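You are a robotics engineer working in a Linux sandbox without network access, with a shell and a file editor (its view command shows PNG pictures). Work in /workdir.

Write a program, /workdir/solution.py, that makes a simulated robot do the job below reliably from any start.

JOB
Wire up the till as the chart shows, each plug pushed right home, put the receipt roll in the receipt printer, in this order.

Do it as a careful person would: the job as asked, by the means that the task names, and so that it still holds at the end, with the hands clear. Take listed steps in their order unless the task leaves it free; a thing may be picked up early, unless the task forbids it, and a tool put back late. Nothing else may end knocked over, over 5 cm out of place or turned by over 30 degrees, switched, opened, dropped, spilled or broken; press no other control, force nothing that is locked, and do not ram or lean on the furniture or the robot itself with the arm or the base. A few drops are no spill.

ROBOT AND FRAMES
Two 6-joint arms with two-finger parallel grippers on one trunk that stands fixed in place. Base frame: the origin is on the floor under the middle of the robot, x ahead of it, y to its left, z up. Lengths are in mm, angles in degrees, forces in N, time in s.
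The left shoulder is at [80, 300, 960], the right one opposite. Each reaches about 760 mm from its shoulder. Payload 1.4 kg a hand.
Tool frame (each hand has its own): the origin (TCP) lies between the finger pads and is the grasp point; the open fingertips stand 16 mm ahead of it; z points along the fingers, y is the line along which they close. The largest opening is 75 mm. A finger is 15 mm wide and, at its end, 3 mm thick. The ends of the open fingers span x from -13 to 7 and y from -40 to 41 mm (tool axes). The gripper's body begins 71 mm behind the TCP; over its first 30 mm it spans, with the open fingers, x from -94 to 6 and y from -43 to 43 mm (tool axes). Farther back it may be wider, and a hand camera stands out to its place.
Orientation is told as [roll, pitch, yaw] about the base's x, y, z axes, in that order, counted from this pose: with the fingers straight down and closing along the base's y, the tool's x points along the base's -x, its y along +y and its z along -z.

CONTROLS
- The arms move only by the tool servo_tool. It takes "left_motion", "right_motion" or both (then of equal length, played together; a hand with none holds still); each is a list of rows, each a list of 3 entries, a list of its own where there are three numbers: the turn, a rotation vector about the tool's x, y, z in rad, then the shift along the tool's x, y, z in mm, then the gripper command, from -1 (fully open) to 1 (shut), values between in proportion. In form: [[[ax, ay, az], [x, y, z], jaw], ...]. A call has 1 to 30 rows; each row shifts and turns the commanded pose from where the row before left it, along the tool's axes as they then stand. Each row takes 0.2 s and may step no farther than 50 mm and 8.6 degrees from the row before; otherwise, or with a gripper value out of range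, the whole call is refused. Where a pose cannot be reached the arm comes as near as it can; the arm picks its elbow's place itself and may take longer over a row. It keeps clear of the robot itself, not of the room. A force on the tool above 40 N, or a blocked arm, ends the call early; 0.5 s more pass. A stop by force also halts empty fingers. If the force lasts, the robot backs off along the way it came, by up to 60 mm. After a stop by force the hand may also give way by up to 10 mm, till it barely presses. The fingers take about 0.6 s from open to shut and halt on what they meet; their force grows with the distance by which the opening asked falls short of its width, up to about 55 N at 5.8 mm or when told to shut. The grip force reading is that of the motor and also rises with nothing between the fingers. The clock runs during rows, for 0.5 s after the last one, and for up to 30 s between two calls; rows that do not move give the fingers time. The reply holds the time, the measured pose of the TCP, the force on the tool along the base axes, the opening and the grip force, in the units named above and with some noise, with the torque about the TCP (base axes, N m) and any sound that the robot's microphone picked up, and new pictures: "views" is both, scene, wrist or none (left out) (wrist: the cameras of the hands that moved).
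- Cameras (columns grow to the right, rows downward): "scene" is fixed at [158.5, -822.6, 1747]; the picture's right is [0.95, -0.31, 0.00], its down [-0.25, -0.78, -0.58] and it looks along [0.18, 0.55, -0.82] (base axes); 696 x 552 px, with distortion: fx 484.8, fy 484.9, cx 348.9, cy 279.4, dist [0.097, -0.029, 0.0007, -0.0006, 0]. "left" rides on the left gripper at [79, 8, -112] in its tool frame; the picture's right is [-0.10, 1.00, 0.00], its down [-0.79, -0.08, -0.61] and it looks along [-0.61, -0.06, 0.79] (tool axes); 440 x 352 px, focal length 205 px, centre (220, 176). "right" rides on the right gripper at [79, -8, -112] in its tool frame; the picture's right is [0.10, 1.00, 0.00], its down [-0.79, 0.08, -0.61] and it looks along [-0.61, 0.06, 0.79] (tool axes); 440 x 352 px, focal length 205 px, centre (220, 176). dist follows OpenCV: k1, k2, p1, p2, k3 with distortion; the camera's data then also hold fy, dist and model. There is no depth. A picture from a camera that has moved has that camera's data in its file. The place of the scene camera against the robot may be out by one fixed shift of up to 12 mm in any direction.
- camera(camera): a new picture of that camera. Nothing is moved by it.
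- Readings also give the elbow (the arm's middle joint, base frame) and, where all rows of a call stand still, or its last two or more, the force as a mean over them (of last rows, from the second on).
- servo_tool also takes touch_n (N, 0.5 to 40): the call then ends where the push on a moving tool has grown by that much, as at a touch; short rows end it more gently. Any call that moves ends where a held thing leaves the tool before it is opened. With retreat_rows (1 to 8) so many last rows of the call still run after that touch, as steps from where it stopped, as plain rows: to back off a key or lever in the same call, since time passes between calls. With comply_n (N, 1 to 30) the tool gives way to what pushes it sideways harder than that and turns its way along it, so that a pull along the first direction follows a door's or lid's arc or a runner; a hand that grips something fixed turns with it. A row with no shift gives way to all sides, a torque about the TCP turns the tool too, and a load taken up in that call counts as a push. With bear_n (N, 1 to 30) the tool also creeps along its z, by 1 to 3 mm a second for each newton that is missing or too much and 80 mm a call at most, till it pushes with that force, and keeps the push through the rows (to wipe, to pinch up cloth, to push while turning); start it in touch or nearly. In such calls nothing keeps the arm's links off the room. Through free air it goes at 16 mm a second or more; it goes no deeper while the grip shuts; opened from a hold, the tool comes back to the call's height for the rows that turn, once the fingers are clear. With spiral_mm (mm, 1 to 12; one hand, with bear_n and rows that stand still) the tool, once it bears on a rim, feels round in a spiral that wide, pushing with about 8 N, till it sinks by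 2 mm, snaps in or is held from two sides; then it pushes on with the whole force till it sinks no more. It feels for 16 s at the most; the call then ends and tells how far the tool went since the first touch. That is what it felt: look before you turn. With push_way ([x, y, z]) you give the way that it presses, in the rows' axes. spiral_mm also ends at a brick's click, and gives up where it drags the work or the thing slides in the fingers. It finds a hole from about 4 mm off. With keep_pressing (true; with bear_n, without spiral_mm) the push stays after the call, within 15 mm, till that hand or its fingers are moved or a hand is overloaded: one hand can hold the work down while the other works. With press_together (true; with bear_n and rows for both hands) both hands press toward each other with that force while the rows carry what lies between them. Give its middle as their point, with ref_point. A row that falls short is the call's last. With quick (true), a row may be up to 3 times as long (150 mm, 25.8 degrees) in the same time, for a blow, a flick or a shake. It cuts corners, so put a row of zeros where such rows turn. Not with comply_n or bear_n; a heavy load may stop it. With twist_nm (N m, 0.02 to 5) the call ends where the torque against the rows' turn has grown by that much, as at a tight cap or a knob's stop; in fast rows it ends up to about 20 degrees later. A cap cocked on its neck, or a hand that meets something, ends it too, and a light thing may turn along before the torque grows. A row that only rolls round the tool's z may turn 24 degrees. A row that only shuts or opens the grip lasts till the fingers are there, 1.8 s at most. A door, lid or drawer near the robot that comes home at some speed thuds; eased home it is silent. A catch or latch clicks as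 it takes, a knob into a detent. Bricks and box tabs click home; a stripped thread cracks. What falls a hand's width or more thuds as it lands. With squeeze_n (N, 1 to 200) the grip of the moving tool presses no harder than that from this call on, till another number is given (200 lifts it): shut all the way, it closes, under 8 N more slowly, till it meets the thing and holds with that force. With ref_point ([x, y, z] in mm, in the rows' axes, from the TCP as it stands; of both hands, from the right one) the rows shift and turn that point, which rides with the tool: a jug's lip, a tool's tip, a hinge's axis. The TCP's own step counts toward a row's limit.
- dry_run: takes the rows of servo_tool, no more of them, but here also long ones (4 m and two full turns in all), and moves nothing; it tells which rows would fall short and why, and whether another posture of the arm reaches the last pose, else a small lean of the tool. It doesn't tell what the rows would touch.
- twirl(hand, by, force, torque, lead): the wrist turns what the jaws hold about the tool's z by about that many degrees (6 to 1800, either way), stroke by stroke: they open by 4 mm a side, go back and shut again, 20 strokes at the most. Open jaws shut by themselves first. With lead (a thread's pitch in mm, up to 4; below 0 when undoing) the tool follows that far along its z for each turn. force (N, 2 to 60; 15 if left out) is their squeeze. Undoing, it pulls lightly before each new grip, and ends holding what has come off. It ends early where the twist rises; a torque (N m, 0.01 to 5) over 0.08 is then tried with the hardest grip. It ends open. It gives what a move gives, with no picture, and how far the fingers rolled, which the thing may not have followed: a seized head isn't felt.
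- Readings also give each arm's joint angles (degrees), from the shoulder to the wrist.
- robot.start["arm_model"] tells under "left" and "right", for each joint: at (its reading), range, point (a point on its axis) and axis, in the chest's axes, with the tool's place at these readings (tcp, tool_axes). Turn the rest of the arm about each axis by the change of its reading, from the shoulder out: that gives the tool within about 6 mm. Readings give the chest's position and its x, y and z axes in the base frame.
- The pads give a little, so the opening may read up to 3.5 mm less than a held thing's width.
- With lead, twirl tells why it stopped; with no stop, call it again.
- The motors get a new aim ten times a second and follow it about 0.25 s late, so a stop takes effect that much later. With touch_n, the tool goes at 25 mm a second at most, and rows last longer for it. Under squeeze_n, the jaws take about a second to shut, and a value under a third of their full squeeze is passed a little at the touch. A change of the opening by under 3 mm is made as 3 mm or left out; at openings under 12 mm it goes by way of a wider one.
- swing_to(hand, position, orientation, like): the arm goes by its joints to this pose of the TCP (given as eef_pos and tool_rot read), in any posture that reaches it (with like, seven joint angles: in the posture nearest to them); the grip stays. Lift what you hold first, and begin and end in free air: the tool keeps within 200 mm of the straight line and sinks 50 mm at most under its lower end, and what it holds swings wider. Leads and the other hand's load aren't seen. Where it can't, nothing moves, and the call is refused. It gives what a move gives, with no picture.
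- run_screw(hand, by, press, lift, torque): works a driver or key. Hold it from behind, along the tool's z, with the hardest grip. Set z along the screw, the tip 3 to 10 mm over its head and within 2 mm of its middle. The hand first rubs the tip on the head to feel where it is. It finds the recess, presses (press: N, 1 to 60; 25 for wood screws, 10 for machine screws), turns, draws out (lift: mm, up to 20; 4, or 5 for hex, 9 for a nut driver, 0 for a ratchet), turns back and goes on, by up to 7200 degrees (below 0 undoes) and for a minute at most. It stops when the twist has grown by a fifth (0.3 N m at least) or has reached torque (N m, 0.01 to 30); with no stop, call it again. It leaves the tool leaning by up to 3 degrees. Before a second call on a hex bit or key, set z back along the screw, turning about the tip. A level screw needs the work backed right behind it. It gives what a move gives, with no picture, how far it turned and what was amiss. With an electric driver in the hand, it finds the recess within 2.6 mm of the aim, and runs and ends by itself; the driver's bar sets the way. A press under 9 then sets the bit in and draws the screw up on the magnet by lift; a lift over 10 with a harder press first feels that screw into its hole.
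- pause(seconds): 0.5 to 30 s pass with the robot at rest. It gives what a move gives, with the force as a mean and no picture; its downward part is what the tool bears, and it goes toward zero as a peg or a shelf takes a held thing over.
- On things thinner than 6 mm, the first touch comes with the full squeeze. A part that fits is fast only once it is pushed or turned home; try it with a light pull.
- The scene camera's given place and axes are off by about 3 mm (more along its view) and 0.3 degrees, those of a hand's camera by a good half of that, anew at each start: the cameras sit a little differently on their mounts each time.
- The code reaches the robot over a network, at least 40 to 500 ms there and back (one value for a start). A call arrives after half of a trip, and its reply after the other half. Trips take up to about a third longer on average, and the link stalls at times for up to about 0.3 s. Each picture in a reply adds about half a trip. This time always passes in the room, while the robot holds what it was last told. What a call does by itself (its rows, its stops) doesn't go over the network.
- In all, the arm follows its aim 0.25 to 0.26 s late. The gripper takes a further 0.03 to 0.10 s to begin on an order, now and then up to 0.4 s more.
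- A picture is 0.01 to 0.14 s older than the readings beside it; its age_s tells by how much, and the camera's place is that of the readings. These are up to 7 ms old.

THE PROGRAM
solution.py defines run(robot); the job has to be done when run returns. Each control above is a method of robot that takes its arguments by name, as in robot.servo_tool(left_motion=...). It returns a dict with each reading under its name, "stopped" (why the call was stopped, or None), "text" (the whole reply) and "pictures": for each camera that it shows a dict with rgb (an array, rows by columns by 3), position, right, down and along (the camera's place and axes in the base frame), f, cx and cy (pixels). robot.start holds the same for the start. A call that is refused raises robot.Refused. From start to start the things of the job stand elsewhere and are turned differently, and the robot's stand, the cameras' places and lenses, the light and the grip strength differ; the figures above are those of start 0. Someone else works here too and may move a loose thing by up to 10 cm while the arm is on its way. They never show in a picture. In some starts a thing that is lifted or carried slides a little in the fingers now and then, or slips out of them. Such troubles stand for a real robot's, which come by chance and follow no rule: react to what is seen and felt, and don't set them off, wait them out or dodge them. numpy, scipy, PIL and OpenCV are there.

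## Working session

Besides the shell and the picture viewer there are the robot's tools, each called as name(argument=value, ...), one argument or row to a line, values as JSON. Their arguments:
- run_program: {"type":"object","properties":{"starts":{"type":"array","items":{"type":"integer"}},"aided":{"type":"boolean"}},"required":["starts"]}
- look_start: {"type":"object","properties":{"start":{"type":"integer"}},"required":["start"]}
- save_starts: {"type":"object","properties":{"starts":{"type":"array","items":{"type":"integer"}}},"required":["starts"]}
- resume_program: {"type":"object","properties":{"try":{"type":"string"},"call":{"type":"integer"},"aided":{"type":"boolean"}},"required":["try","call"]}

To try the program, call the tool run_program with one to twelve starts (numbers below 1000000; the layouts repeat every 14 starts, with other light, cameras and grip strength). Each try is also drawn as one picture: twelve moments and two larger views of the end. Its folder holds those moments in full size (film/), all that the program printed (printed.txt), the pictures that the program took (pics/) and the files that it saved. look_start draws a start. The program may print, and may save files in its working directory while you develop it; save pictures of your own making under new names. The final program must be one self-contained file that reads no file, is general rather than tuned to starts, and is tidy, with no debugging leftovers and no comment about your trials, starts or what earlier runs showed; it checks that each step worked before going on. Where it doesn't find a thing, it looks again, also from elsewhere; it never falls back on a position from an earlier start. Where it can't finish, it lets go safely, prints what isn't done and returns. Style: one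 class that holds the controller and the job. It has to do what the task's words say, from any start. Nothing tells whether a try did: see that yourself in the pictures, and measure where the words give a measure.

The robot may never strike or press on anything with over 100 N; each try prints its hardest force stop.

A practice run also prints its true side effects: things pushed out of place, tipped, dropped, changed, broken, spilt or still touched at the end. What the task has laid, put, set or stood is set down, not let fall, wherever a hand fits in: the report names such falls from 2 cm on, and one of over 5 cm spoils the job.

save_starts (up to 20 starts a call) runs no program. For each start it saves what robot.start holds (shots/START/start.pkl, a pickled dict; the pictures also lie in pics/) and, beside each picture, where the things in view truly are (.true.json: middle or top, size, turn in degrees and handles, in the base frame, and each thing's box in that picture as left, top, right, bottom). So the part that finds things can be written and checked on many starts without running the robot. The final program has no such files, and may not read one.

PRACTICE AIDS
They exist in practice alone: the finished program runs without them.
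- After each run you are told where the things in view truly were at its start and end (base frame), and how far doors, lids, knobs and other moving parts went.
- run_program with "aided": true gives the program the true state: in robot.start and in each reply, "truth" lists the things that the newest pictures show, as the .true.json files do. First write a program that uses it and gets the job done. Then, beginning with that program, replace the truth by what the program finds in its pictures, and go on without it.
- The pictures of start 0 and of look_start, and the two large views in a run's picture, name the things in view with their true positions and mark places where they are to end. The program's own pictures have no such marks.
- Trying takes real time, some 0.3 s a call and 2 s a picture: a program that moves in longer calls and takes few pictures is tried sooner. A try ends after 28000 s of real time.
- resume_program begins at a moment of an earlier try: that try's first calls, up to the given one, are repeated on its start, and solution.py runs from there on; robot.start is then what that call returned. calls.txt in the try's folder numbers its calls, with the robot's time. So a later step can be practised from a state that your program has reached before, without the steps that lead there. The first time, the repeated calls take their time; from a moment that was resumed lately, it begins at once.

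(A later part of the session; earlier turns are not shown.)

```bash
cd /workdir && cat src/f_job.py
```

```text
    # ------------------------------------------------------------ finding the things

    def find_till(self):
        """Place the till roughly from whole pictures, then exactly from its sockets."""
        pictures = self.robot.start["pictures"]
        for _ in range(3):
            views = [make_view(pictures[name]) for name in ("left", "right", "scene")]
            for view, arm in zip(views, self.arms):
                self.mask_gripper(view, arm)
            for place in rough_places(views)[:2]:
                self.rough = self.till = place
                for arm in self.arms:
                    self.lock_on(arm)
                if self.fixes:
                    return
            pictures = {name: self.robot.camera(camera=name)["pictures"][name] for name in pictures}
        raise Setback("the till was not found")

    def lock_on(self, arm):
        """Look at the sockets from several sides, to learn how this arm truly stands to them."""
        middle = np.clip(0.6 * self.hand(arm)[1, 3] - 20, -200, 60)
        arm.opening, seen = 3, 0
        for x, aside, z, yaw, tilt in ((-130, 0, 175, 0, 30), (-100, -40, 115, -25, 40), (-100, 40, 115, 25, 40),
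                                       (-190, 0, 175, 0, 40), (-170, -100, 175, 15, 45), (-230, -60, 150, -10, 50)):
            pose = frame((x, middle + aside, z), hand_axes(yaw, tilt))
            if seen < 3 and (seen or z > 140) and self.reaches(arm, [pose]):
                try:
                    self.travel(arm, pose, z)
                    seen += self.look(arm).marks > 1
                except Setback:
                    continue
        arm.ready, arm.rest = seen > 1, arm.joints
        if self.fixes:
            self.park(arm)

    def arms_for(self, *points):
        """The arms that can work, each with the cost of using it at these points, the best first."""
        ys = carry(self.till, points)[:, 1]
        costs = [(abs(ys - arm.points[0][1]).sum() / 60 + 2 * arm.parked, arm) for arm in self.arms if arm.ready]
        return sorted(costs, key=lambda item: item[0])

    def look_at(self, point, yaw=0.0):
        """Look down on a point of the table and note what lies there."""
        for (tilt, ahead), (_, arm) in product(((0, 15), (20, 70), (40, 170)), self.arms_for(point)):
            for way in (yaw, self.bearing(arm, point)):
                place = np.r_[point[:2], 165] - euler(yaw=way)[:, 0] * ahead
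                pose = frame(np.minimum(place, [-110, 400, 165]), hand_axes(way, tilt))
                if pose[0, 3] > place[0] - 35 and self.clearances(arm, [pose], 3)[0] > 20 and self.reaches(arm, [pose]):
                    self.turn_to(arm)
                    arm.opening = 3
                    self.travel(arm, pose)
                    return self.note_table(self.look(arm))

    def note_table(self, view):
        """Bring the list of loose plugs, the roll's place and the map of litter up to date."""
        roll = spot_roll(view)
        if roll and (self.roll is None or roll.share > 0.6):
            self.roll = SimpleNamespace(kind="roll", pose=roll.pose)
        plugged = [plug for plug in self.plugs if plug.socket]
        covered = [carry(plug.pose, parts_of(plug.kind)[0] * [1.5, 1, 1]) for plug in plugged]
        if self.roll:
            covered.append(carry(self.roll.pose, parts_of("roll")[0] * 1.15))
        shown, paints, found = read_table(view, covered)
        loose = [loose_plug(colour, fit.pose, fit.share, fresh=True) for colour, fit in found]
        loose = [plug for plug in loose if not self.is_cord(plug)]
        for plug in self.plugs:
            around = carry(plug.pose, lattice([-20, 0, 20], [-12, 12], [0])[:, :, 0])
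            if not (plug.socket or sample(shown.astype(np.float32), grid_cells(around)).min() > 0.5):
                plug.share *= 0.9
                loose.append(plug)
        self.plugs = plugged
        for plug in sorted(loose, key=lambda plug: -plug.share):
            alike = [other for other in self.plugs if other.kind == plug.kind]
            if len(alike) < 2 and all(other.socket or distance(other.pose, plug.pose) > 25 for other in alike):
                self.plugs.append(plug)
        for colour, paint in paints.items():
            others = np.max([other for other in paints.values() if other is not paint], 0)
            bare = shown & ((cv2.dilate(others, np.ones((5, 5))) < 0.5) | (paint > 0.5))  # no other lead hides it
            self.litter[colour][bare] = paint[bare] > 0.5

    def is_cord(self, plug):
        """Whether a seeming plug points straight at its lead's fast end, as only a piece of the cord can."""
        anchor = self.anchor(plug)
        way = np.zeros(2) if anchor is None else anchor[:2] - plug.pose[:2, 3]
        return way @ plug.pose[:2, 0] > 0.85 * np.linalg.norm(way)

    def search(self, found, near=None):
        """Look over the table from one place after another until found() holds."""
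        places = [(-130, 280, 0), (-130, -20, 0), (-130, -280, 0), (-130, -500, 0), (-90, 400, -20),
                  (-190, 130, 20), (-70, 130, -20), (-190, -380, -20), (-70, -150, 20), (-60, -570, 25)]
        for x, y, yaw in places if near is None else sorted(places, key=lambda place: abs(place[1] - near[1])):
            if found():
                break
            self.look_at(np.array([x, y, 0.0]), yaw)
        return found()

    def review(self, plug):
        """Look at a plug again that may have moved; True if that was needed."""
        if plug.fresh:
            return False
        plug.fresh = True
        self.look_at(plug.pose[:3, 3])
        return True

    def loose_ends(self, colour):
        return [plug for plug in self.plugs if plug.kind == colour and not plug.socket]

    def under_loop(self, point):
        """How much a point is under a lead that hangs between two sockets, from 0 to 1."""
        ends = Counter(plug.kind for plug in self.plugs if plug.socket)
        apart = min([box_distance(point, *loop_of(colour)) for colour in ends if ends[colour] == 2], default=np.inf)
        return np.clip(1 - apart / 55, 0, 1)

    # ------------------------------------------------------------ choosing how to take a plug

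    def litter_at(self, plug, pose, xs, ys):
        """How much of these points round a plug's pose is covered by other leads."""
        cells = grid_cells(carry(lying(plug.kind, *pose[:2, 3], heading(pose)), lattice(xs, ys, [0])[:, :, 0]))
        return np.max([sample(paint, cells) for colour, paint in self.litter.items() if colour != plug.kind], 0).mean()

    def strain(self, pose):
        """The cost of working at a pose where the nearer arm is folded tight or stretched far."""
        reach = min(np.linalg.norm(carry(self.till, pose[:3, 3])[:2] - arm.points[0][:2]) for arm in self.arms)
        return max(0, 270 - reach, 0.7 * (reach - 570))

    def grips(self, plug, pose, arm, options):
        """Those of the options (cost, grip) that this arm can use on a plug at this pose, the best first."""
        (width, height), boxes, rated = girth(plug.kind, pose), self.obstacles(arm), []
        others = np.array([other.pose[:3, 3] for other in self.plugs if other is not plug] + [BAY])
        for cost, grip in options:
            hand, xs = grip_pose(plug.kind, pose, grip), grip.slide + np.r_[-6:13:3]
            beside = np.linspace(width / 2 + 2, (width + grip.room) / 2 + 5, 6)
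            litter = self.litter_at(plug, pose, xs, np.r_[-beside, beside]) * is_loose(pose)
            if litter > 0.035 and not grip.lift and self.boldness < 3:
                continue  # the fingers would pinch another lead
            cost += litter * (30 if grip.lift else 100) + self.litter_at(plug, pose, xs, [-4, 0, 4]) * 60
            cost += 12 * (np.linalg.norm(others - (hand @ arm.mount)[:3, 3], axis=1).min() < 45)
            highest = grip.lift + (width + grip.room / 2) * abs(hand[:3, 1] @ pose[:3, 1 + (not on_side(pose))])
            cost += 3 * max(0, highest + 5 - height)
            cost += 40 * self.under_loop(pose[:3, 3]) + 10 * self.under_loop((hand @ arm.mount)[:3, 3])
            rated.append((cost + 4 * self.boldness * self.dice.random(), grip, hand))
        for cost, grip, hand in sorted(rated, key=lambda item: item[0]):
            way = [hand, shifted(hand, [0, 0, 30]), self.hover(hand)]
            if self.clearances(arm, way, width + grip.room, boxes=boxes).min() > 4 and self.reaches(arm, way):
                if self.joints_for(arm, hand)[2] > PICKING_ELBOW:
                    yield cost, grip

    @staticmethod
    def hover(hand):
        """The pose from which the hand comes down to a grip: above and behind it, and off the devices' faces."""
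        return shifted(hand, hand[:3, 0] * [27, 27, 0] + [-np.clip(hand[0, 3] + 60, 0, 25), 0, 70])

    def stand_off(self, arm, socket, in_hand):
        """The hand's pose before a socket, if possible with the held plug seen against a plain face; or None."""
        for depth, above in ((-40, -19 if socket.startswith("till") else 5), (-25, 12), (-15, 35)):
            pose = seated(socket, depth, (0, above)) @ inverse(in_hand)
            if self.reaches(arm, [pose]):
                return pose

    def seat_cost(self, arm, socket, kind, in_hand):
        """How tight it is for this arm to push a plug home that it holds like this; None if it cannot."""
        way = [pose @ inverse(in_hand) for pose in (seated(socket), seated(socket, -16), seated(socket, -10, (0, 25)))]
        joints = self.joints_for(arm, way[0])
        if (joints is None or joints[2] < PUSHING_ELBOW or not self.reaches(arm, way, joints)
                or self.stand_off(arm, socket, in_hand) is None):
            return None
        pushing = joints + self.give(arm, joints, 24 * AHEAD, tip_of(kind, in_hand))
        clearance = self.clearances(arm, way, breadth(kind, in_hand)).min()
        if clearance > 4 and ((arm.limits[0] < pushing) & (pushing < arm.limits[1])).all():
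            return max(0, 9.5 - clearance) + max(0, 75 - joints[2]) / 6

    def holds(self, arm, socket, pose):
        """The grips on a plug at this pose with which this arm can push it home in a socket, as (cost, grip)."""
        kind, found = SOCKETS[socket][0], []
        for group in HOLDS:
            for tilt, lean, slide in [] if found and not self.boldness else group:
                grip = Grip(tilt, lean + roll_of(pose), 0, 22, slide, 0)
                cost = self.seat_cost(arm, socket, kind, clamped(grip_pose(kind, pose, grip), pose))
                if cost is not None:
                    found.append((cost + abs(tilt - 43) / 2 + abs(slide + 3) / 2, grip))
        return found

    def in_reach(self, socket):
        """Whether a plug can go straight from the table to this socket."""
        return any(self.holds(arm, socket, lying(SOCKETS[socket][0], -150, 0, 0)) for arm in self.arms if arm.ready)

    def plan_grip(self, plug, pose, socket):
        """The best (cost, arm, grip) to take a plug at this pose straight to a socket, or None."""
        if on_side(pose):
            return None
        roll, plans = roll_of(pose), []
        leans = roll + np.array([0, 9, -9] + [-np.copysign(16, roll)] * int(abs(roll) > 20))
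        to_serve = [SOCKETS[name][1] for name in self.open_sockets() if SOCKETS[name][0] == plug.kind]
        for arm_cost, arm in self.arms_for(pose[:3, 3], *to_serve):
            if plans and arm_cost > plans[0][0]:
                break
            options = self.holds(arm, socket, pose)
            if is_loose(pose):  # it lines itself up, so the hand may be turned a little
                options = [(cost + abs(lean - 0.65 * roll) / 2 + abs(skew) / 4 + abs(22 - abs(lean) / 2 - room) / 5
                            + 6 * bool(lean), grip._replace(lean=lean, skew=skew, room=room))
                           for (cost, grip), lean, skew, room in product(options, leans, (0, 12, -12), (22, 12))]
            plans += [(arm_cost + cost, arm, grip) for cost, grip in islice(self.grips(plug, pose, arm, options), 1)]
        return min(plans, key=lambda plan: plan[0], default=None)

    def anchor(self, plug):
        """Where a plug's lead is fast, if its other end is in a socket."""
        return next((carry(other.pose, (-27, 0, 0)) for other in self.plugs
                     if other.kind == plug.kind and other.socket and other is not plug), None)

    def free_places(self, plug, near):
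        """Poses on the open table, near this one, to which a plug's lead lets it go, the best first.

        A lead that is fast at its other end twists the less, the straighter it runs."""
        rated, anchor = [], self.anchor(plug)
        xs = np.unique(np.clip(near[0, 3] + np.array([-100, -50, -25, 0, 25, 50, 100]), -195, -70))
        for x, aside, turning in product(xs, np.r_[-210:211:30], np.r_[-120:121:30]):
            place = lying(plug.kind, x, near[1, 3] + aside, heading(near) + turning)
            cost = distance(place, near) / 10 + abs(turning) / 8
            if anchor is not None:
                way = carry(place, (-27, 0, 0)) - anchor
                if np.linalg.norm(way) > LEAD_LENGTH - 25:
                    continue
                cost += (LEAD_LENGTH - way @ place[:3, 0]) / (5 if on_side(plug.pose) else 15)
            cost += 150 * self.litter_at(plug, place, np.r_[-24:31:6], np.r_[-24:25:4]) + self.strain(place)
            cost += 40 * self.under_loop(place[:3, 3]) + max(0, TABLE_FRONT + 25 - carry(place, (-110, 0, 0))[0]) / 2
            rated.append((cost, place))
        return [place for _, place in sorted(rated, key=lambda item: item[0])]

    def landing(self, arm, kind, in_hand, place, roll):
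        """The hand's pose that sets a plug down at a place with this roll, or None if the arm cannot do that."""
        hand, width = place @ frame(axes=euler(roll)) @ inverse(in_hand), PLUG[kind][1]
        corners = np.vstack([carry(in_hand, parts_of(kind)[0]), *finger_corners(width)])
        hand = shifted(hand, [0, 0, -carry(hand, corners)[:, 2].min()])
        way = [hand, shifted(hand, [0, 0, 25] - 30 * hand[:3, 2])]
        if (self.under_loop(carry(hand, (-10, 0, -90))) < 0.8 and self.clearances(arm, way, width + 4).min() > 2
                and self.reaches(arm, way)):
            return hand

    def plan_shift(self, plug, socket):
        """How to move a plug to a place from where it can be taken for a socket: (arm, grip, place, roll), or None.

        A plug that lies on its side is set down tipped so far that it falls flat."""
        roll, rolls, tilts, height = roll_of(plug.pose), [0], (35, 20, 0), girth(plug.kind, plug.pose)[1]
        if on_side(plug.pose):
            roll, rolls, tilts = roll - np.copysign(90, roll), np.copysign([35, 145], roll), (0,)
        leans, skews = (0, 10, -10, 18, -18, 26, -26, 34, -34), (0, 20, -20, 180, 160, 200)
        options = [(abs(grip.tilt - 20) / 10 + abs(grip.lean * np.cos(np.radians(grip.skew)) - 0.7 * roll) / 3
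                    + abs((grip.skew + 90) % 180 - 90) / 5 + (22 - grip.room) / 5 + grip.lift / 2, grip)
< truncated lines 249-566 >
...s(arm, [pose]):
                self.turn_to(arm)
                arm.opening = 50
                self.travel(arm, pose, 160)
                outs.append(gap_of(self.look(arm), plug))
                if outs[-1] < SNUG or len(outs) == 3:
                    break
        return min(outs, default=0)

    def take_seated(self, plug, bound_for):
        """Grip a plug that sits in a socket, so as to push it home in that or another; gives the arm that has it."""
        known, socket, plug.socket = self.plugs, plug.socket, None
        try:
            plan = self.plan_grip(plug, plug.pose, bound_for)
            if not plan:
                raise Setback(f"the plug in the {socket} socket cannot be gripped")
            self.pick(plan[1], plug, plan[2])
        except Setback:
            self.plugs, plug.socket, plug.pose = known, socket, seated(socket)
            raise
        return plan[1]

    def check_plugs(self):
        """Look whether the plugs are home; each has snapped in, so it takes a pop or a clear gap to doubt one."""
        pops = self.pops
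        for plug in sorted((plug for plug in self.plugs if plug.home), key=lambda plug: -plug.pose[1, 3]):
            plug.gap = self.stands_out(plug)
            plug.home = plug.gap < HOLDING or not (pops or ASKEW < plug.gap < np.inf)
        self.pops -= pops

    def firm_up(self, plug):
        """Push once more on a plug that has snapped in, but has since been drawn back a little."""
        socket = plug.socket
        plug.pose, plug.nudges = shifted(seated(socket), -AHEAD * plug.gap), plug.nudges + 1
        arm = self.take_seated(plug, socket)
        for force in PUSHES[:4]:
            self.press(arm, self.seating(arm, socket, self.nose(arm)[0] + 2.5), force)
        plug.socket, plug.pose, plug.home = socket, seated(socket), True
        self.let_go(arm)

    def reseat(self, plug):
        """Grip a plug anew that is not right home, and push it in; forget it if it can be neither seen nor gripped."""
        socket, out = plug.socket, self.stands_out(plug)
        self.setbacks[socket] += 0.5
        plug.pose = shifted(seated(socket), -AHEAD * (out if out < np.inf else 3))
        try:
            arm = self.take_seated(plug, socket)
        except Setback:
            self.plugs = [other for other in self.plugs if other is not plug or out < np.inf]
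            raise
        if not self.push_home(arm, socket):
            self.draw_back(arm)
            self.plug_in(arm, socket)

    def lay_anew(self, plug):
        """Pull out a lead whose free end cannot be had, lay it out afresh and plug it in again."""
        socket, arm = plug.socket, self.take_seated(plug, plug.socket)
        self.draw_back(arm)
        self.plug_in(arm, self.lay_out(arm, socket))

    def move_over(self, plug, socket):
        """Take a plug by its corners, which only a socket lets the fingers do, and move it to another socket."""
        origin, arm = plug.socket, self.take_seated(plug, socket)
        plug.known = True  # the socket has placed it in the fingers more exactly than a picture would
        self.draw_back(arm)
        try:
            self.plug_in(arm, socket)
        except Setback:
            self.plug_in(arm, origin)
            raise

    # ------------------------------------------------------------ the wiring, step by step

    def choose_order(self):
        """Change the order of the leads where the arms stand awkwardly to the devices."""
        holds = [self.holds(arm, "receipt printer", lying("yellow", -150, 0, 0)) for arm in self.arms if arm.ready]
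        if all(grip.tilt < 30 for _, grip in sum(holds, [])):
            self.order[:2] = "white", "yellow"  # a hand that comes straight down passes inside the white loop
        if not self.in_reach("scanner"):
            self.order[3:] = "blue", "green"  # that leaves a socket free for a stopover

    def open_sockets(self):
        """The sockets with no plug home in them, in the order to serve them: lead by lead, and the lower one first."""
        sockets = set(SOCKETS) - {plug.socket for plug in self.plugs if plug.home}
        return sorted(sockets, key=lambda name: (self.order.index(SOCKETS[name][0]), SOCKETS[name][1][2]))

    def stopover(self, socket):
        """The nearest free socket of the same shape, where a plug can be taken afresh for one that is out of reach."""
        colour, place, _ = SOCKETS[socket]
        alike = [name for name in self.open_sockets() if HOLE[SOCKETS[name][0]] == HOLE[colour] and self.in_reach(name)]
        return min(alike, key=lambda name: np.linalg.norm(SOCKETS[name][1] - place), default=None)

    def advance(self, socket, target):
        """Bring a loose plug for a socket to the target socket, or nearer to that; False if none can be had."""
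        plans = [(self.plan_grip(plug, plug.pose, target), plug) for plug in self.loose_ends(SOCKETS[socket][0])]
        plans.sort(key=lambda item: item[0][0] if item[0] else 50 + 40 * self.under_loop(item[1].pose[:3, 3]))
        (plan, plug), plugs = plans[0], [plug for _, plug in plans]
        if self.review(plug):
            return True
        both_loose = self.anchor(plug) is None
        if not both_loose and self.under_loop(plug.pose[:3, 3] - 30 * AHEAD) == 1 and self.setbacks[plug.kind] < 2:
            return False  # lifted from there, it might hook the lead that hangs over it
        cornered = [plug for plug in plugs if plug.pose[0, 3] > -50 and both_loose and not plan]
        moves = [lambda: self.shift(plugs, target), lambda: any(map(self.rake, cornered))]
        if self.boldness == 1:
            moves.reverse()
        if not (plan and (is_plain(plan[2]) or self.boldness)) and any(move() for move in moves):
            self.setbacks[socket] += 0.5
            return True
        if plan:
            _, arm, grip = plan
            self.pick(arm, plug, grip)
            self.plug_in(arm, self.lay_out(arm, target) if both_loose else target)
        return bool(plan)

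    def work_on(self, socket):
        """Take the next step toward having a plug in this socket."""
        colour, place, _ = SOCKETS[socket]
        fast, target = [plug for plug in self.plugs if plug.kind == colour and plug.socket], socket
        for plug in fast:
            if plug.socket == socket or not (plug.home or len(fast) == 2):
                return self.reseat(plug)
        if not self.in_reach(socket):
            target = self.stopover(socket) if fast else fellow(socket)
            if len(fast) == 2 or not target:
                return self.move_over(min(fast, key=lambda plug: distance(plug.pose, seated(socket))), socket)
        stuck = fast and self.setbacks[socket] > 5 * (1 + self.setbacks[colour])
        if stuck or not (self.search(lambda: self.loose_ends(colour), place) and self.advance(socket, target)):
            self.plugs = [plug for plug in self.plugs if plug.socket or plug.kind != colour]
            if not fast:
                raise Setback(f"no {colour} plug is within reach")
            self.setbacks.update([colour, socket])
            self.lay_anew(fast[0])

    def attempt(self, name, step, *arguments):
        """Try a step, and tell whether it went through; after setbacks its choices are varied, boldly by turns."""
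        setbacks = int(self.setbacks[name])
        self.boldness = setbacks and 1 + (setbacks - 1) % 3
        try:
            step(*arguments)
        except (Setback, ValueError, cv2.error) as setback:
            self.setbacks[name] += 1
            self.recover(setback)
            return False
        return True

    def recover(self, setback):
        """After a setback, leave the hands empty and off the table."""
        print(f"Setback: {setback}.")
        for arm in self.arms:
            for step in [self.unload] * 4 + [self.let_go]:
                with suppress(Setback):
                    step(arm)
                    break

    def unload(self, arm):
        """Set down what is still in a hand, and take the hand off the table."""
        thing = arm.held
        if thing and arm.width < 2.5:
            thing.pose, arm.held = shifted(thing.pose, (self.hand(arm) - thing.pose)[:3, 3] * [1, 1, 0]), None
            self.roll = None if thing is self.roll else self.roll
        if not arm.held:
            if self.hand(arm)[2, 3] < 60 or not arm.opening:
                self.let_go(arm)
            return
        thing.width = arm.width
        if thing is self.roll:
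            self.set_roll_down(arm, thing.pose)
        else:
            self.draw_back(arm)
            anchored = self.anchor(thing) is not None and is_loose(thing.pose)
            places = self.free_places(thing, thing.pose if anchored else self.hand(arm) @ self.in_hand(arm))
            self.lay_down(arm, places, 90 * (abs(self.in_hand(arm)[1, 1]) < 0.7))

    def wire_up(self):
        """Serve the sockets one by one; the plugs are checked at the end, and when one may have come out."""
        checked = False
        while True:
            sockets = [socket for socket in self.open_sockets() if self.setbacks[socket] < PATIENCE]
            proud = [plug for plug in self.plugs if plug.home and SNUG < plug.gap < np.inf and plug.nudges < 2]
            if (self.pops or not (sockets or checked)) and self.setbacks["check"] < PATIENCE:
                checked = self.attempt("check", self.check_plugs)
            elif sockets:
                checked = False
                self.setbacks[sockets[0]] += 0.1
                self.attempt(sockets[0], self.work_on, sockets[0])
            elif proud:
                checked = False
                self.attempt("gap", self.firm_up, proud[0])
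            else:
                return

    # ------------------------------------------------------------ the roll

    def roll_landing(self, arm, in_hand, place):
        """The hand's pose that lays the roll at a place, or None if the arm cannot do that."""
        for skew, tilt in product((0, 180), (22, 35, 10, 45, 0)):
            axes = hand_axes(heading(place) + skew, tilt)
            hand = frame(place[:3, 3] - axes @ in_hand[:3, 3], axes)
            if self.reaches(arm, [hand, shifted(hand, [0, 0, 80])]):
                return hand

    def plan_roll_grip(self):
        """The arm and the grip with which to take the roll by its end faces."""
        pose = self.roll.pose
        for (_, arm), skew, tilt in product(self.arms_for(pose[:3, 3], BAY), (0, 180), (22, 35, 10, 0)):
            grip = Grip(tilt, 0, skew, FULL_OPENING - ROLL_WIDTH, 0, 5)
            hand = grip_pose("roll", pose, grip)
            if (self.clearances(arm, [hand], FULL_OPENING, boxes=self.obstacles(arm, with_roll=False))[0] > 3
                    and self.reaches(arm, [hand, self.hover(hand)])
                    and self.roll_landing(arm, clamped(hand, pose), frame(BAY)) is not None):
                return arm, grip
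        self.roll = None
        raise Setback("the roll lies out of reach")

    def take_roll(self):
        """Grip the roll, after a look that tells whether it is still there; gives the arm that has it."""
        roll, (arm, grip) = self.roll, self.plan_roll_grip()
        self.turn_to(arm)
        arm.opening = FULL_OPENING
        self.travel(arm, self.hover(grip_pose("roll", roll.pose, grip)), 140)
        for height in (35, 0):
            view, self.roll = self.look(arm), None
            fit = fit_outline(view, roll.pose, "roll", spread(5, 5, 2, 0.5, 0.5, 6), (9, 5, 3, 2))
            if fit.share < 0.4 or distance(fit.pose, roll.pose) > 15:
                self.note_table(view)
                raise Setback("the roll is not where it was")
            self.roll, roll.pose = roll, fit.pose
            self.follow(arm, [shifted(grip_pose("roll", roll.pose, grip), [0, 0, height + 10])], 12)
            self.settle(arm, shifted(grip_pose("roll", roll.pose, grip), [0, 0, height]), DOWN, 3, 2)
        self.set_jaws(arm, 0, squeeze_n=25)
        if abs(arm.width - ROLL_WIDTH) > 5:
            self.roll = None
            raise Setback("the fingers missed the roll")
        self.note_grip(arm, roll)
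        return arm

    def set_roll_down(self, arm, place):
        """Carry the held roll over a place, lower it until it lies there, and let go."""
        def landing(height):
            hand = self.roll_landing(arm, self.in_hand(arm), place)
            if hand is None:
                raise Setback("the roll's place is out of reach")
            return shifted(hand, [0, 0, height])

        self.travel(arm, landing(55), 125)
        self.look(arm)
        self.settle(arm, landing(45), DOWN, 3, 3)
        self.look(arm)
        self.follow(arm, [landing(10)], 10)
        self.follow(arm, [landing(-4)], 4)
        self.let_go(arm, 10)

    def check_bay(self):
        """Look whether the roll lies in the printer."""
        for (_, arm), tilt in product(self.arms_for(BAY), (22, 35, 45)):
            pose = frame(BAY + [-15, 0, 75], hand_axes(0, tilt))
            if self.reaches(arm, [pose]):
                self.turn_to(arm)
                arm.opening = FULL_OPENING
                self.travel(arm, pose, 135)
                view, doubt = self.look(arm), spread(5, 8, 2, 0.5, 0.5, 8)
                fit = best_fit(fit_outline(view, frame(BAY + [x, 0, 0]), "roll", doubt, (9, 5, 3, 2))
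                               for x in (0, -10, 10))
                if fit.share > 0.45 and (abs(fit.pose[:3, 3] - BAY) < [20, 30, 12]).all():
                    self.roll_loaded = True
                    return
        self.roll = None
        raise Setback("the roll is not in the printer")

    def load_roll(self):
        if self.search(lambda: self.roll, BAY):
            self.set_roll_down(self.take_roll(), frame(BAY))
        self.check_bay()

    # ------------------------------------------------------------ the whole job

    def run(self):
        self.attempt("till", self.find_till)
        if any(arm.ready for arm in self.arms):
            self.choose_order()
            self.attempt("search", self.search, lambda: len(self.plugs) == len(SOCKETS))
            self.wire_up()
            while not (self.open_sockets() or self.roll_loaded) and self.setbacks["roll"] < PATIENCE:
                self.attempt("roll", self.load_roll)
            if self.pops:
                self.wire_up()
            for arm in self.arms * 2:
                self.attempt("park", self.park, arm)
        wired = [plug.socket for plug in self.plugs if plug.home and SOCKETS[plug.socket][0] == plug.kind]
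        undone = [f"the {socket} socket lacks its plug" for socket in SOCKETS if socket not in wired]
        undone += [] if self.roll_loaded else ["the roll is not in the printer"]
        print(f"Not done: {'; '.join(undone)}." if undone else "The till is wired up and the roll is in the printer.")


def run(robot):
    TillJob(robot).run()
```

```bash
cd /workdir && sed -n 246,420p src/f_job.py
```

```text
        leans, skews = (0, 10, -10, 18, -18, 26, -26, 34, -34), (0, 20, -20, 180, 160, 200)
        options = [(abs(grip.tilt - 20) / 10 + abs(grip.lean * np.cos(np.radians(grip.skew)) - 0.7 * roll) / 3
                    + abs((grip.skew + 90) % 180 - 90) / 5 + (22 - grip.room) / 5 + grip.lift / 2, grip)
                   for grip in map(Grip._make, product(tilts, leans, skews, (22, 12), (0,), (0, 0.55 * height)))]
        if not on_side(plug.pose):  # the cord may be in reach where the plug is not
            options += [(20 + abs(skew) / 5, Grip(tilt, 0, skew, 14, BY_THE_CORD, 0))
                        for tilt, skew in product((35, 50), (0, 20, -20))]
        ways = sorted(((arm_cost + cost, arm, grip) for arm_cost, arm in self.arms_for(plug.pose[:3, 3])
                       for cost, grip in islice(self.grips(plug, plug.pose, arm, options), 12)), key=lambda way: way[0])
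        for place in self.free_places(plug, plug.pose)[:250] if ways else []:
            for roll, (_, arm, grip) in product(rolls, ways):
                in_hand = clamped(grip_pose(plug.kind, plug.pose, grip), plug.pose)
                if self.landing(arm, plug.kind, in_hand, place, roll) is not None:
                    plan = self.plan_grip(plug, place, socket)
                    if plan and (self.boldness or is_plain(plan[2])):
                        return arm, grip, place, roll
                    break

    # ------------------------------------------------------------ taking and laying down

    def lose(self, arm, plug):
        """Forget a plug that is not where it was, and look for it there."""
        self.plugs = [other for other in self.plugs if other is not plug]
        self.unload(arm)
        self.look_at(plug.pose[:3, 3])
        raise Setback(f"a {plug.kind} plug is not where it was")

    def close_in(self, arm, plug, grip):
        """Bring the open fingers round a plug on the table, looking as they come nearer."""
        def above(height):
            return shifted(grip_pose(plug.kind, plug.pose, grip), [0, 0, height])

        self.travel(arm, self.hover(above(0)), 130)
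        shifts = (0, 0), (6, 0), (-6, 0), (0, 6), (0, -6)
        fit = fit_lying(self.look(arm), plug.pose, plug.kind, (0, 30, -30), shifts, 16)
        if fit.share < 0.45:
            self.lose(arm, plug)
        planned, plug.pose, plug.fresh = plug.pose, fit.pose, True
        if distance(fit.pose, planned) > 12 or (fit.pose[:3, 0] @ planned[:3, 0] < 0.96):
            raise Setback(f"a {plug.kind} plug has moved")
        if abs(roll_of(fit.pose) - roll_of(planned)) % 165 > 15 or abs(fit.pose[2, 0] - planned[2, 0]) > 0.15:
            raise Setback(f"a {plug.kind} plug lies tipped")
        for _ in range(2):
            self.follow(arm, [above(28)], 15)
            self.settle(arm, above(20), DOWN, 3, 2)
            fit = fit_outline(self.look(arm), plug.pose, plug.kind, spread(1.5, 2, 1.5, 0.5, 0.5, 2), (6, 3, 2, 1.5))
            if fit.share < 0.15:
                self.lose(arm, plug)
            if fit.share > 0.4:
                plug.pose = fit.pose
            self.settle(arm, above(0), DOWN, 1.8, 3, beyond=2.5 * (is_loose(plug.pose) and not grip.lift))
            if self.hand(arm)[2, 3] < above(4.5)[2, 3]:
                return
        if not is_plain(grip):
            plug.fresh = False
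            raise Setback(f"a finger landed on a {plug.kind} plug")

    def pick(self, arm, plug, grip, squarely=True):
        """Grip a plug, gently at first: the fingers' opening tells whether they have it alone, and by which faces."""
        self.turn_to(arm)
        arm.opening = girth(plug.kind, plug.pose)[0] + grip.room
        self.close_in(arm, plug, grip)
        self.set_jaws(arm, 0, squeeze_n=12)
        width, height = breadth(plug.kind, clamped(self.hand(arm), plug.pose)), girth(plug.kind, plug.pose)[1]
        if arm.width < (width + 1.5 if squarely else np.hypot(width, height) - 1.5):
            self.set_jaws(arm, 0, squeeze_n=200)
            if abs(arm.width + 1 - width) < 1:
                return self.note_grip(arm, plug)
            if abs(arm.width + 1 - height) < 0.7:
                plug.pose = lying(plug.kind, *plug.pose[:2, 3], heading(plug.pose), roll_of(plug.pose) + 90)
                raise Setback(f"a {plug.kind} plug lies on another face than it seemed to")
            if not squarely and (grip.slide == BY_THE_CORD or arm.width > min(width, height) - 2):
                return self.note_grip(arm, plug)
        elif is_loose(plug.pose) and not grip.lift:  # a cord may lie unseen beside it
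            self.litter["felt"][np.linalg.norm(TABLE_GRID - plug.pose[:3, 3], axis=-1) < 22] = 1
        plug.fresh = False
        raise Setback(f"the fingers missed a {plug.kind} plug")

    def note_grip(self, arm, thing):
        thing.gripped = inverse(nudged(arm.mount, self.errors[arm.errors][9:])) @ clamped(self.hand(arm), thing.pose)
        arm.held, thing.in_camera, thing.width = thing, thing.gripped, arm.width
        thing.sightings, thing.known, thing.cant, thing.home = [], False, 0, False
        self.litter["felt"][:] = 0
        for plug in self.plugs:
            plug.fresh = False

    def slack_pull(self, arm):
        """The shift toward its other end that keeps the held plug's lead slack as it is lifted."""
        anchor = self.anchor(arm.held)
        way = np.zeros(3) if anchor is None else (anchor - self.hand(arm)[:3, 3]) * [1, 1, 0]
        return way * max(0, 1 - 0.77 * LEAD_LENGTH / max(np.linalg.norm(way), 1))

    def lay_down(self, arm, places, roll):
        """Set the held plug down at the first of these places that the arm can reach, or else just as it is turned."""
        plug = arm.held
        below = self.hand(arm) @ self.in_hand(arm)
        below[0, 3] = np.clip(below[0, 3], TABLE_FRONT + 25, -60)
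        for place, roll in [(place, roll) for place in places] + [(below, 0)]:
            hand = self.landing(arm, plug.kind, self.in_hand(arm), place, roll)
            if hand is not None:
                self.travel(arm, shifted(hand, [0, 0, 22]), 45, self.slack_pull(arm))
                self.follow(arm, [shifted(hand, DOWN)], 8)
                return self.let_go(arm)
        raise Setback(f"there is no place for a {plug.kind} plug")

    def let_go(self, arm, room=14):
        """Open the fingers a little and draw the hand away, backward and, as far as the arm reaches, up."""
        thing, hand = arm.held, self.hand(arm)
        if thing and thing.kind != "roll" and not thing.socket:
            thing.pose = hand @ self.in_hand(arm)
        arm.held = None
        self.set_jaws(arm, min(FULL_OPENING, max(arm.opening, arm.width + room)))
        back = shifted(hand, [0, 0, 8] - 25 * hand[:3, 2])
        for way in [back, shifted(back, [0, 0, 30])], [back], [shifted(hand, [-30, 0, 12])]:
            if self.joints_for(arm, way[-1], arm.joints, 2) is not None:
                return self.follow(arm, way, 12)

    def shift(self, plugs, socket):
        """Move one of these plugs to where it can be taken better; False if there is no way to."""
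        for plug in plugs:
            plan = self.plan_shift(plug, socket)
            if plan and not self.review(plug):
                arm, grip, place, roll = plan
                self.pick(arm, plug, grip, squarely=False)
                self.lay_down(arm, [place] + self.free_places(plug, place)[:60], roll)
            if plan:
                return True
        return False

    def rake(self, plug):
        """Drag a plug that lies close under a device's face out to the open table; False if that cannot be done."""
        tips = np.array([min(plug.pose[0, 3] + 14, -8), plug.pose[1, 3], 1])
        sides = self.dice.permutation([1, -1])
        for (_, arm), lean, tilt, side in product(self.arms_for(tips), (30, 38), (20, 35, 0), sides):
            axes = hand_axes(-90 * side, tilt, lean * side)
            hand = frame(tips - axes @ FINGER[1], axes)
            way = [shifted(hand, step) for step in ((-30, 0, 60), (0, 0, 20), (0, 0, 0), (-55, 0, 0), (-55, 0, 45))]
            if self.clearances(arm, way, 0).min() > 2 and self.reaches(arm, way):
                self.turn_to(arm)
                arm.opening, plug.fresh = 0, False
                self.travel(arm, way[0], 130)
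                self.look(arm)
                self.follow(arm, way[1:2], 12)
                self.settle(arm, way[1], DOWN, 2, 3)
                self.follow(arm, way[2:], 6)
                return True
        return False

    def laying_way(self, arm, socket, place):
        """The hand's poses that lift the held lead clear and lay it from this place toward a socket, or None.

        A plug that could come to rest on its narrow side is toppled over its broad one, then dragged into line."""
        def holding(x, y, z, yaw, pitch):
            return frame((x, y, z), euler(0, pitch, yaw)) @ frame((72, 0, 0)) @ inverse(self.in_hand(arm))

        hand, y, side = self.hand(arm), place[1, 3], np.sign(heading(place))
        end, (_, width, height, _, _) = SOCKETS[socket][1][1] + side * 25, PLUG[arm.held.kind]
        yaws = -side * np.array([45, 20, 0, -25, -50])
        for above, yaw, pitch, share in product((35, 10), yaws, (-20, -40), (0, 0.5, 1)):
            x = place[0, 3] + (50 + pitch - side * yaw) / 3  # a stiff cord carries its far end outward
            if height < width < 1.3 * height:
                foot = np.array([max(x, -150), y + side * 55])
                stops = [(*foot, HANGING + above), (*foot, HANGING), (*foot + euler(yaw=yaw)[:2, 0] * 60, 280),
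                         (x + 20, y + 0.27 * (end - y), 235)]
            else:
                foot = x, y + side * 20
                stops = [(*foot, HANGING + above), (*foot, HANGING), (x, y + 0.27 * (end - y), 250)]
            lifting = min(hand[1, 3] + share * (y - hand[1, 3]) / 2, 290)
            hands = [shifted(hand, [-10, 0, 100]),
                     holding(np.clip(hand[0, 3], -170, -130), lifting, HANGING + above, share * yaw, pitch),
                     *(holding(*stop, yaw, pitch) for stop in stops),
                     holding(x, y + 0.65 * (end - y), 165, yaw, pitch / 2), holding(x / 2 - 75, end, 100, yaw, 0)]
            way = [pose for a, b in zip([hand] + hands, hands) for pose in between(a, b, 40, 8)]
            if all(self.reaches(arm, [pose]) for pose in hands[2:0:-1]) and self.reaches(arm, way, arm.joints):
                clearances = self.clearances(arm, way, arm.width)
```

```bash
cd /workdir && sed -n 420,570p src/f_job.py
```

```text
                clearances = self.clearances(arm, way, arm.width)
                if clearances[:3].min() > -2 and clearances[3:].min() > 12:
                    return hands

    def lay_out(self, arm, socket):
        """Lift a loose lead clear of the others and lay it so that its far end is easy to take next.

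        The best side for that is the right, where no leads hang yet. Gives the socket for the held end:
        this one, unless the far end is much better off with the lead the other way round, or this way has failed."""
        plug, rated = arm.held, []
        far = loose_plug(plug.kind, None, 0.5, fresh=False)
        self.plugs = [other for other in self.plugs if other.kind != plug.kind or other is plug]
        reversible = self.seat_cost(arm, fellow(socket), plug.kind, self.in_hand(arm)) is not None
        firsts = [socket, fellow(socket)] if reversible else [socket]
        for first, side, x, slack in product(firsts, (1, -1), (-135, -150, -110, -162, -185), (0, 50, 100)):
            place = lying(plug.kind, x, SOCKETS[first][1][1] + side * (325 + 0.55 * x - slack), side * 70)
            litter = sum(self.litter_at(far, place, np.r_[-40:41:8], np.r_[-wide:wide + 1:3]) for wide in (21, 39))
            cost = x + 185 if twists(first) else abs(x + 135) / 8 + 5 * max(0, -170 - x)
            cost += 1.2 * slack + 100 * litter + 60 * self.under_loop(place[:3, 3]) + 150 * (side > 0)
            rated.append((cost + 110 * ((first != socket) != (self.setbacks[plug.kind] > 1)), first, side, place))
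        for _, first, side, far.pose in sorted(rated, key=lambda item: item[0]):
            second = fellow(first) if self.in_reach(fellow(first)) else first
            way = self.plan_grip(far, far.pose, second) and self.laying_way(arm, first, far.pose)
            if way:
                self.plugs.append(far)
                arm.parked = False
                self.follow(arm, way[:3], 25)
                self.drive(arm, [], still=12)  # the lead stops swinging
                self.follow(arm, way[3:], 18)
                if twists(first) or (self.setbacks[plug.kind] and plug.kind != "white"):
                    self.untwist(arm, first, side)
                return first
        return socket

    def untwist(self, arm, socket, side):
        """Stretch a lead that lies to this side, and roll it against its twist, so that its far plug falls flat."""
        for roll in (52, 45, 38, 30):
            pose = seated(socket, -40, (-60 * side, 35)) @ frame(axes=euler(-roll * side)) @ inverse(self.in_hand(arm))
            if self.reaches(arm, [pose]) and self.clearances(arm, [pose], arm.width)[0] > 12:
                with suppress(Setback):
                    return self.travel(arm, pose, pose[2, 3] - 10)

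    # ------------------------------------------------------------ plugging in

    def nose(self, arm):
        """Where the tip of the held plug's nose is."""
        return tip_of(arm.held.kind, self.hand(arm) @ self.in_hand(arm))

    def seating(self, arm, socket, depth, offset=(0, 0)):
        """The hand's pose with the held plug's nose so deep in a socket."""
        play = -SIDE_PLAY * np.sin(np.radians(self.bearing(arm, SOCKETS[socket][1])))
        return seated(socket, depth, np.add(offset, (play, 0)), arm.held.cant) @ inverse(self.in_hand(arm))

    def take_bearings(self, arm, socket, before, afresh):
        """Look from a pose before a socket; if no mark shows there, look from higher up as well.

        To begin afresh is to forget what was measured by one mark alone, and look from higher up first."""
        if afresh:
            self.fixes = [fix for fix in self.fixes if fix.marks > 1] or self.fixes
            self.calibrate()
        if afresh or not self.look(arm).marks:
            for aside in (0, -35, 35):
                with suppress(Setback):
                    self.travel(arm, self.seating(arm, socket, -55, (aside, 55)), 0)
                    if self.look(arm).marks > 1:
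                        break
            self.travel(arm, before, 0)
            self.look(arm)

    def choose_cant(self, arm, socket):
        """Pitch the held plug against its socket as little as gives the hand room and reach to push it home."""
        for cant in (0, 2, -2, 4, -4):
            arm.held.cant = cant
            home = self.seating(arm, socket, None)
            if self.joints_for(arm, home, arm.joints) is not None and self.clearances(arm, [home], arm.width)[0] > 3.5:
                return
        raise Setback(f"a {arm.held.kind} plug sits askew in the fingers")

    def plug_in(self, arm, socket):
        """Carry the held plug to a socket, line it up by sight and push it home."""
        plug, binds = arm.held, 0
        before = self.stand_off(arm, socket, self.in_hand(arm))
        if before is None:
            raise Setback(f"a {plug.kind} plug sits askew in the fingers")
        self.travel(arm, before, max(SOCKETS[socket][1][2] + 25, 95), self.slack_pull(arm))
        for misses, offset in enumerate([(0, 0.5)] * 3 + [(1.2, 1.5), (-1.2, -0.5), (-1.2, 1.5), (1.2, -0.5)]):
            self.take_bearings(arm, socket, before, afresh=misses == 2)
            self.settle(arm, self.seating(arm, socket, -10, (0, -2)), AHEAD, 3, 2)
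            self.look(arm)
            self.choose_cant(arm, socket)
            self.settle(arm, self.seating(arm, socket, -4, offset), AHEAD, 2, 2)
            self.look(arm)
            self.settle(arm, self.seating(arm, socket, 0, offset), AHEAD, 1.3, 5, beyond=3.5, force=3)
            touch = self.nose(arm)[0]
            if self.push_home(arm, socket, offset):
                return
            if self.nose(arm)[0] < touch + 1.5:
                ray = plug.gripped[:3, 3] / np.linalg.norm(plug.gripped[:3, 3])
                plug.gripped = shifted(plug.gripped, -0.7 * self.nose(arm)[0] * ray)
            else:
                binds += 1
            plug.known = False
            self.draw_back(arm)
            self.follow(arm, [before], 12)
            if binds == 2:
                break
        raise Setback(f"a {plug.kind} plug did not go into the {socket} socket")

    def push_home(self, arm, socket, offset=(0, 0)):
        """Push ever harder until the plug snaps in or sticks part way, and let go; False if it does not go in."""
        plug, first = arm.held, self.nose(arm)[0]
        for force in PUSHES:
            self.press(arm, self.seating(arm, socket, self.nose(arm)[0] + 2.5, offset), force)
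            plug.home = self.reply["text"].rfind("snap") > self.reply["text"].rfind("pop")
            depth, *aside = self.nose(arm) - SOCKETS[socket][1]
            if plug.home:
                if self.reply["stopped"]:  # the hand has backed off, and may have taken the plug along
                    self.press(arm, self.seating(arm, socket, depth + 2.5, offset), PUSHES[1])
                break
            if np.hypot(*aside) > 4.5 or (force[0] > 20 and depth < first + 1.5):
                return False
            if force[0] > 26 and depth > PLUG[plug.kind][4] + 5:
                break  # the fingers have met the device's face
        if not plug.home and depth < first + 4:
            return False
        plug.socket, plug.pose = socket, seated(socket)
        self.litter[plug.kind][:] = 0
        self.let_go(arm)
        return True

    def draw_back(self, arm):
        """Pull the held plug straight off the nearest socket, no harder than needed."""
        socket, pops = min(SOCKETS, key=lambda name: np.linalg.norm(SOCKETS[name][1] - self.nose(arm))), self.pops
        for force in (2, 5, 9, 14, 20, 26):
            depth, *aside = self.nose(arm) - SOCKETS[socket][1]
            if depth > -4 and np.hypot(*aside) < 25:
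                self.press(arm, self.seating(arm, socket, depth - 6, aside if force == 2 else (0, 0.5)), -force * AHEAD)
        self.pops = pops
        if depth > -15 and np.hypot(*aside) < 25:
            self.follow(arm, [self.seating(arm, socket, -25, (0, 3))], 8)

    def stands_out(self, plug):
        """How far a plug stands out of its socket; if it seems to, it is looked at from other sides too."""
        outs, place = [], plug.pose[:3, 3]
        for (_, arm), (yaw, tilt) in product(self.arms_for(place), INSPECTIONS):
            pose = frame(place + euler(yaw=yaw) @ [-60, 0, 0] + [0, 0, 85], hand_axes(yaw, tilt))
            if self.clearances(arm, [pose], 50)[0] > 12 and self.reaches(arm, [pose]):
                self.turn_to(arm)
                arm.opening = 50
                self.travel(arm, pose, 160)
                outs.append(gap_of(self.look(arm), plug))
```

```bash
cd /workdir && ls runs/062_start323/pics | grep png | head -150 | tr '\n' ' '; cat dev/show.py; cat runs/062_start323/pics/$(ls runs/062_start323/pics | grep json | sed -n 30p) | head -40; sed -n 150,300p runs/062_start323/calls.txt | awk '{printf "%s:%s ", $1,$2}'
```

```text
000_left.png 000_right.png 000_scene.png 003_left.png 005_left.png 008_left.png 013_right.png 015_right.png 018_right.png 023_left.png 027_right.png 030_right.png 035_left.png 039_left.png 053_left.png 056_left.png 058_left.png 070_right.png 073_right.png 076_right.png 079_right.png 091_right.png 093_right.png 095_right.png 098_right.png 102_left.png 104_left.png 106_left.png 109_left.png 111_left.png 113_left.png 116_left.png 118_left.png 122_right.png 124_right.png 126_right.png 128_right.png 132_left.png 135_right.png 139_left.png 142_right.png 144_right.png 147_right.png 149_right.png 151_right.png 153_right.png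 156_right.png 159_left.png 163_right.png 166_left.png 169_right.png 172_right.png 174_right.png 176_right.png 178_right.png 180_right.png 183_right.png 186_left.png 190_right.png 193_left.png 196_right.png 198_right.png 201_right.png 203_right.png 205_right.png 207_right.png 209_right.png 213_left.png 216_right.png 219_left.png 223_right.png 225_right.png 227_right.png 229_right.png 231_right.png 233_right.png 236_right.png 239_left.png 242_right.png 245_left.png 249_right.png 251_right.png 253_right.png 255_right.png 257_right.png 260_right.png 262_right.png 265_left.png 268_right.png 272_left.png 275_right.png 277_right.png 279_right.png 281_right.png 283_right.png 285_right.png 288_right.png 291_left.png 294_right.png 297_left.png 301_right.png 303_right.png 305_right.png 307_right.png 309_right.png 311_right.png 313_right.png 317_left.png 320_right.png 323_left.png 326_right.png 328_right.png 330_right.png 332_right.png 335_right.png 337_right.png 339_right.png 342_left.png 345_right.png 348_left.png 352_right.png 354_right.png 356_right.png 358_right.png 360_right.png 362_right.png 364_right.png 367_left.png 371_right.png 374_left.png 377_right.png 379_right.png 381_right.png 383_right.png 385_right.png 387_right.png 390_right.png 393_left.png 396_right.png 399_left.png 402_right.png 404_right.png 406_right.png 408_right.png 411_right.png 413_right.png 415_right.png 418_left.png 421_right.png 424_left.png import sys; sys.path.insert(0,'/workdir/dev')
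from common import *
run=sys.argv[1]; ns=[int(a) for a in sys.argv[2].split(',')]
z=float(sys.argv[3]) if len(sys.argv)>3 else 1
box=tuple(int(a) for a in sys.argv[4].split(',')) if len(sys.argv)>4 else (0,0,440,352)
V=views(run); ks=sorted(V)
ims=[]
for n in ns:
    k=min(ks,key=lambda a:abs(a-n)); ims.append(crop(V[k][1]['rgb'],box,z,1.2,k))
save('show',grid(ims,max(1,int(1400//ims[0].shape[1]))if len(ims)>1 else 1))
{"position": [326.2, 113.9, 940.2], "right": [0.4838, 0.8731, 0.0591], "down": [0.4184, -0.2902, 0.8606], "along": [0.7687, -0.3916, -0.5057], "f": 205.0, "cx": 220.0, "cy": 176.0, "age_s": 0.104}150:481.9 151:487.3 152:488.4 153:494.4 154:497.2 155:498.3 156:501.6 157:506.1 158:507.3 159:511.0 160:512.1 161:515.5 162:516.6 163:520.1 164:521.2 165:525.6 166:526.6 167:533.8 168:534.8 169:539.2 170:540.3 171:547.5 172:550.5 173:551.5 174:555.1 175:560.6 176:561.6 177:567.7 178:570.5 179:571.5 180:574.9 181:579.3 182:580.4 183:584.0 184:585.0 185:588.3 186:589.4 187:592.8 188:593.8 189:598.2 190:599.3 191:606.4 192:607.5 193:611.9 194:613.0 195:620.2 196:623.2 197:624.3 198:627.9 199:633.5 200:634.5 201:640.5 202:643.2 203:644.3 204:647.7 205:652.1 206:653.1 207:656.8 208:657.8 209:661.2 210:662.2 211:665.7 212:666.8 213:671.1 214:672.1 215:679.2 216:680.3 217:684.8 218:685.8 219:693.1 220:696.1 221:697.1 222:700.7 223:706.1 224:707.2 225:713.2 226:715.9 227:717.0 228:720.3 229:724.8 230:725.9 231:729.5 232:730.5 233:733.9 234:734.9 235:738.4 236:739.5 237:743.8 238:744.8 239:752.0 240:753.1 241:757.6 242:758.6 243:765.8 244:768.8 245:769.9 246:773.5 247:778.9 248:780.0 249:786.0 250:788.8 251:789.9 252:793.3 253:797.8 254:798.9 255:802.5 256:803.6 257:806.9 258:808.0 259:811.4 260:812.5 261:816.8 262:817.8 263:824.9 264:826.0 265:830.7 266:831.8 267:838.9 268:841.9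 269:842.9 270:846.6 271:852.0 272:853.0 273:859.0 274:861.8 275:862.8 276:866.1 277:870.5 278:871.6 279:875.1 280:876.1 281:879.5 282:880.5 283:883.9 284:884.9 285:889.2 286:890.2 287:897.2 288:898.3 289:902.7 290:903.8 291:910.9 292:913.9 293:915.0 294:918.5 295:923.9 296:925.0 297:930.9 298:933.6 299:934.7 300:938.1 
```

```bash
cd /workdir/dev && python show.py 062_start323 23,27,30,35,39,53,56,58,70,73,76,79
```

```text
Traceback (most recent call last):
  File "/workdir/dev/show.py", line 6, in <module>
    V=views(run); ks=sorted(V)
  File "/workdir/dev/common.py", line 45, in views
    L=loadrun(name); out={}; last=None
  File "/workdir/dev/common.py", line 39, in loadrun
    return pickle.load(open(f'/workdir/runs/{name}/log.pkl','rb'))
                       ~~~~^^^^^^^^^^^^^^^^^^^^^^^^^^^^^^^^^^^^^^
FileNotFoundError: [Errno 2] No such file or directory: '/workdir/runs/062_start323/log.pkl'
```

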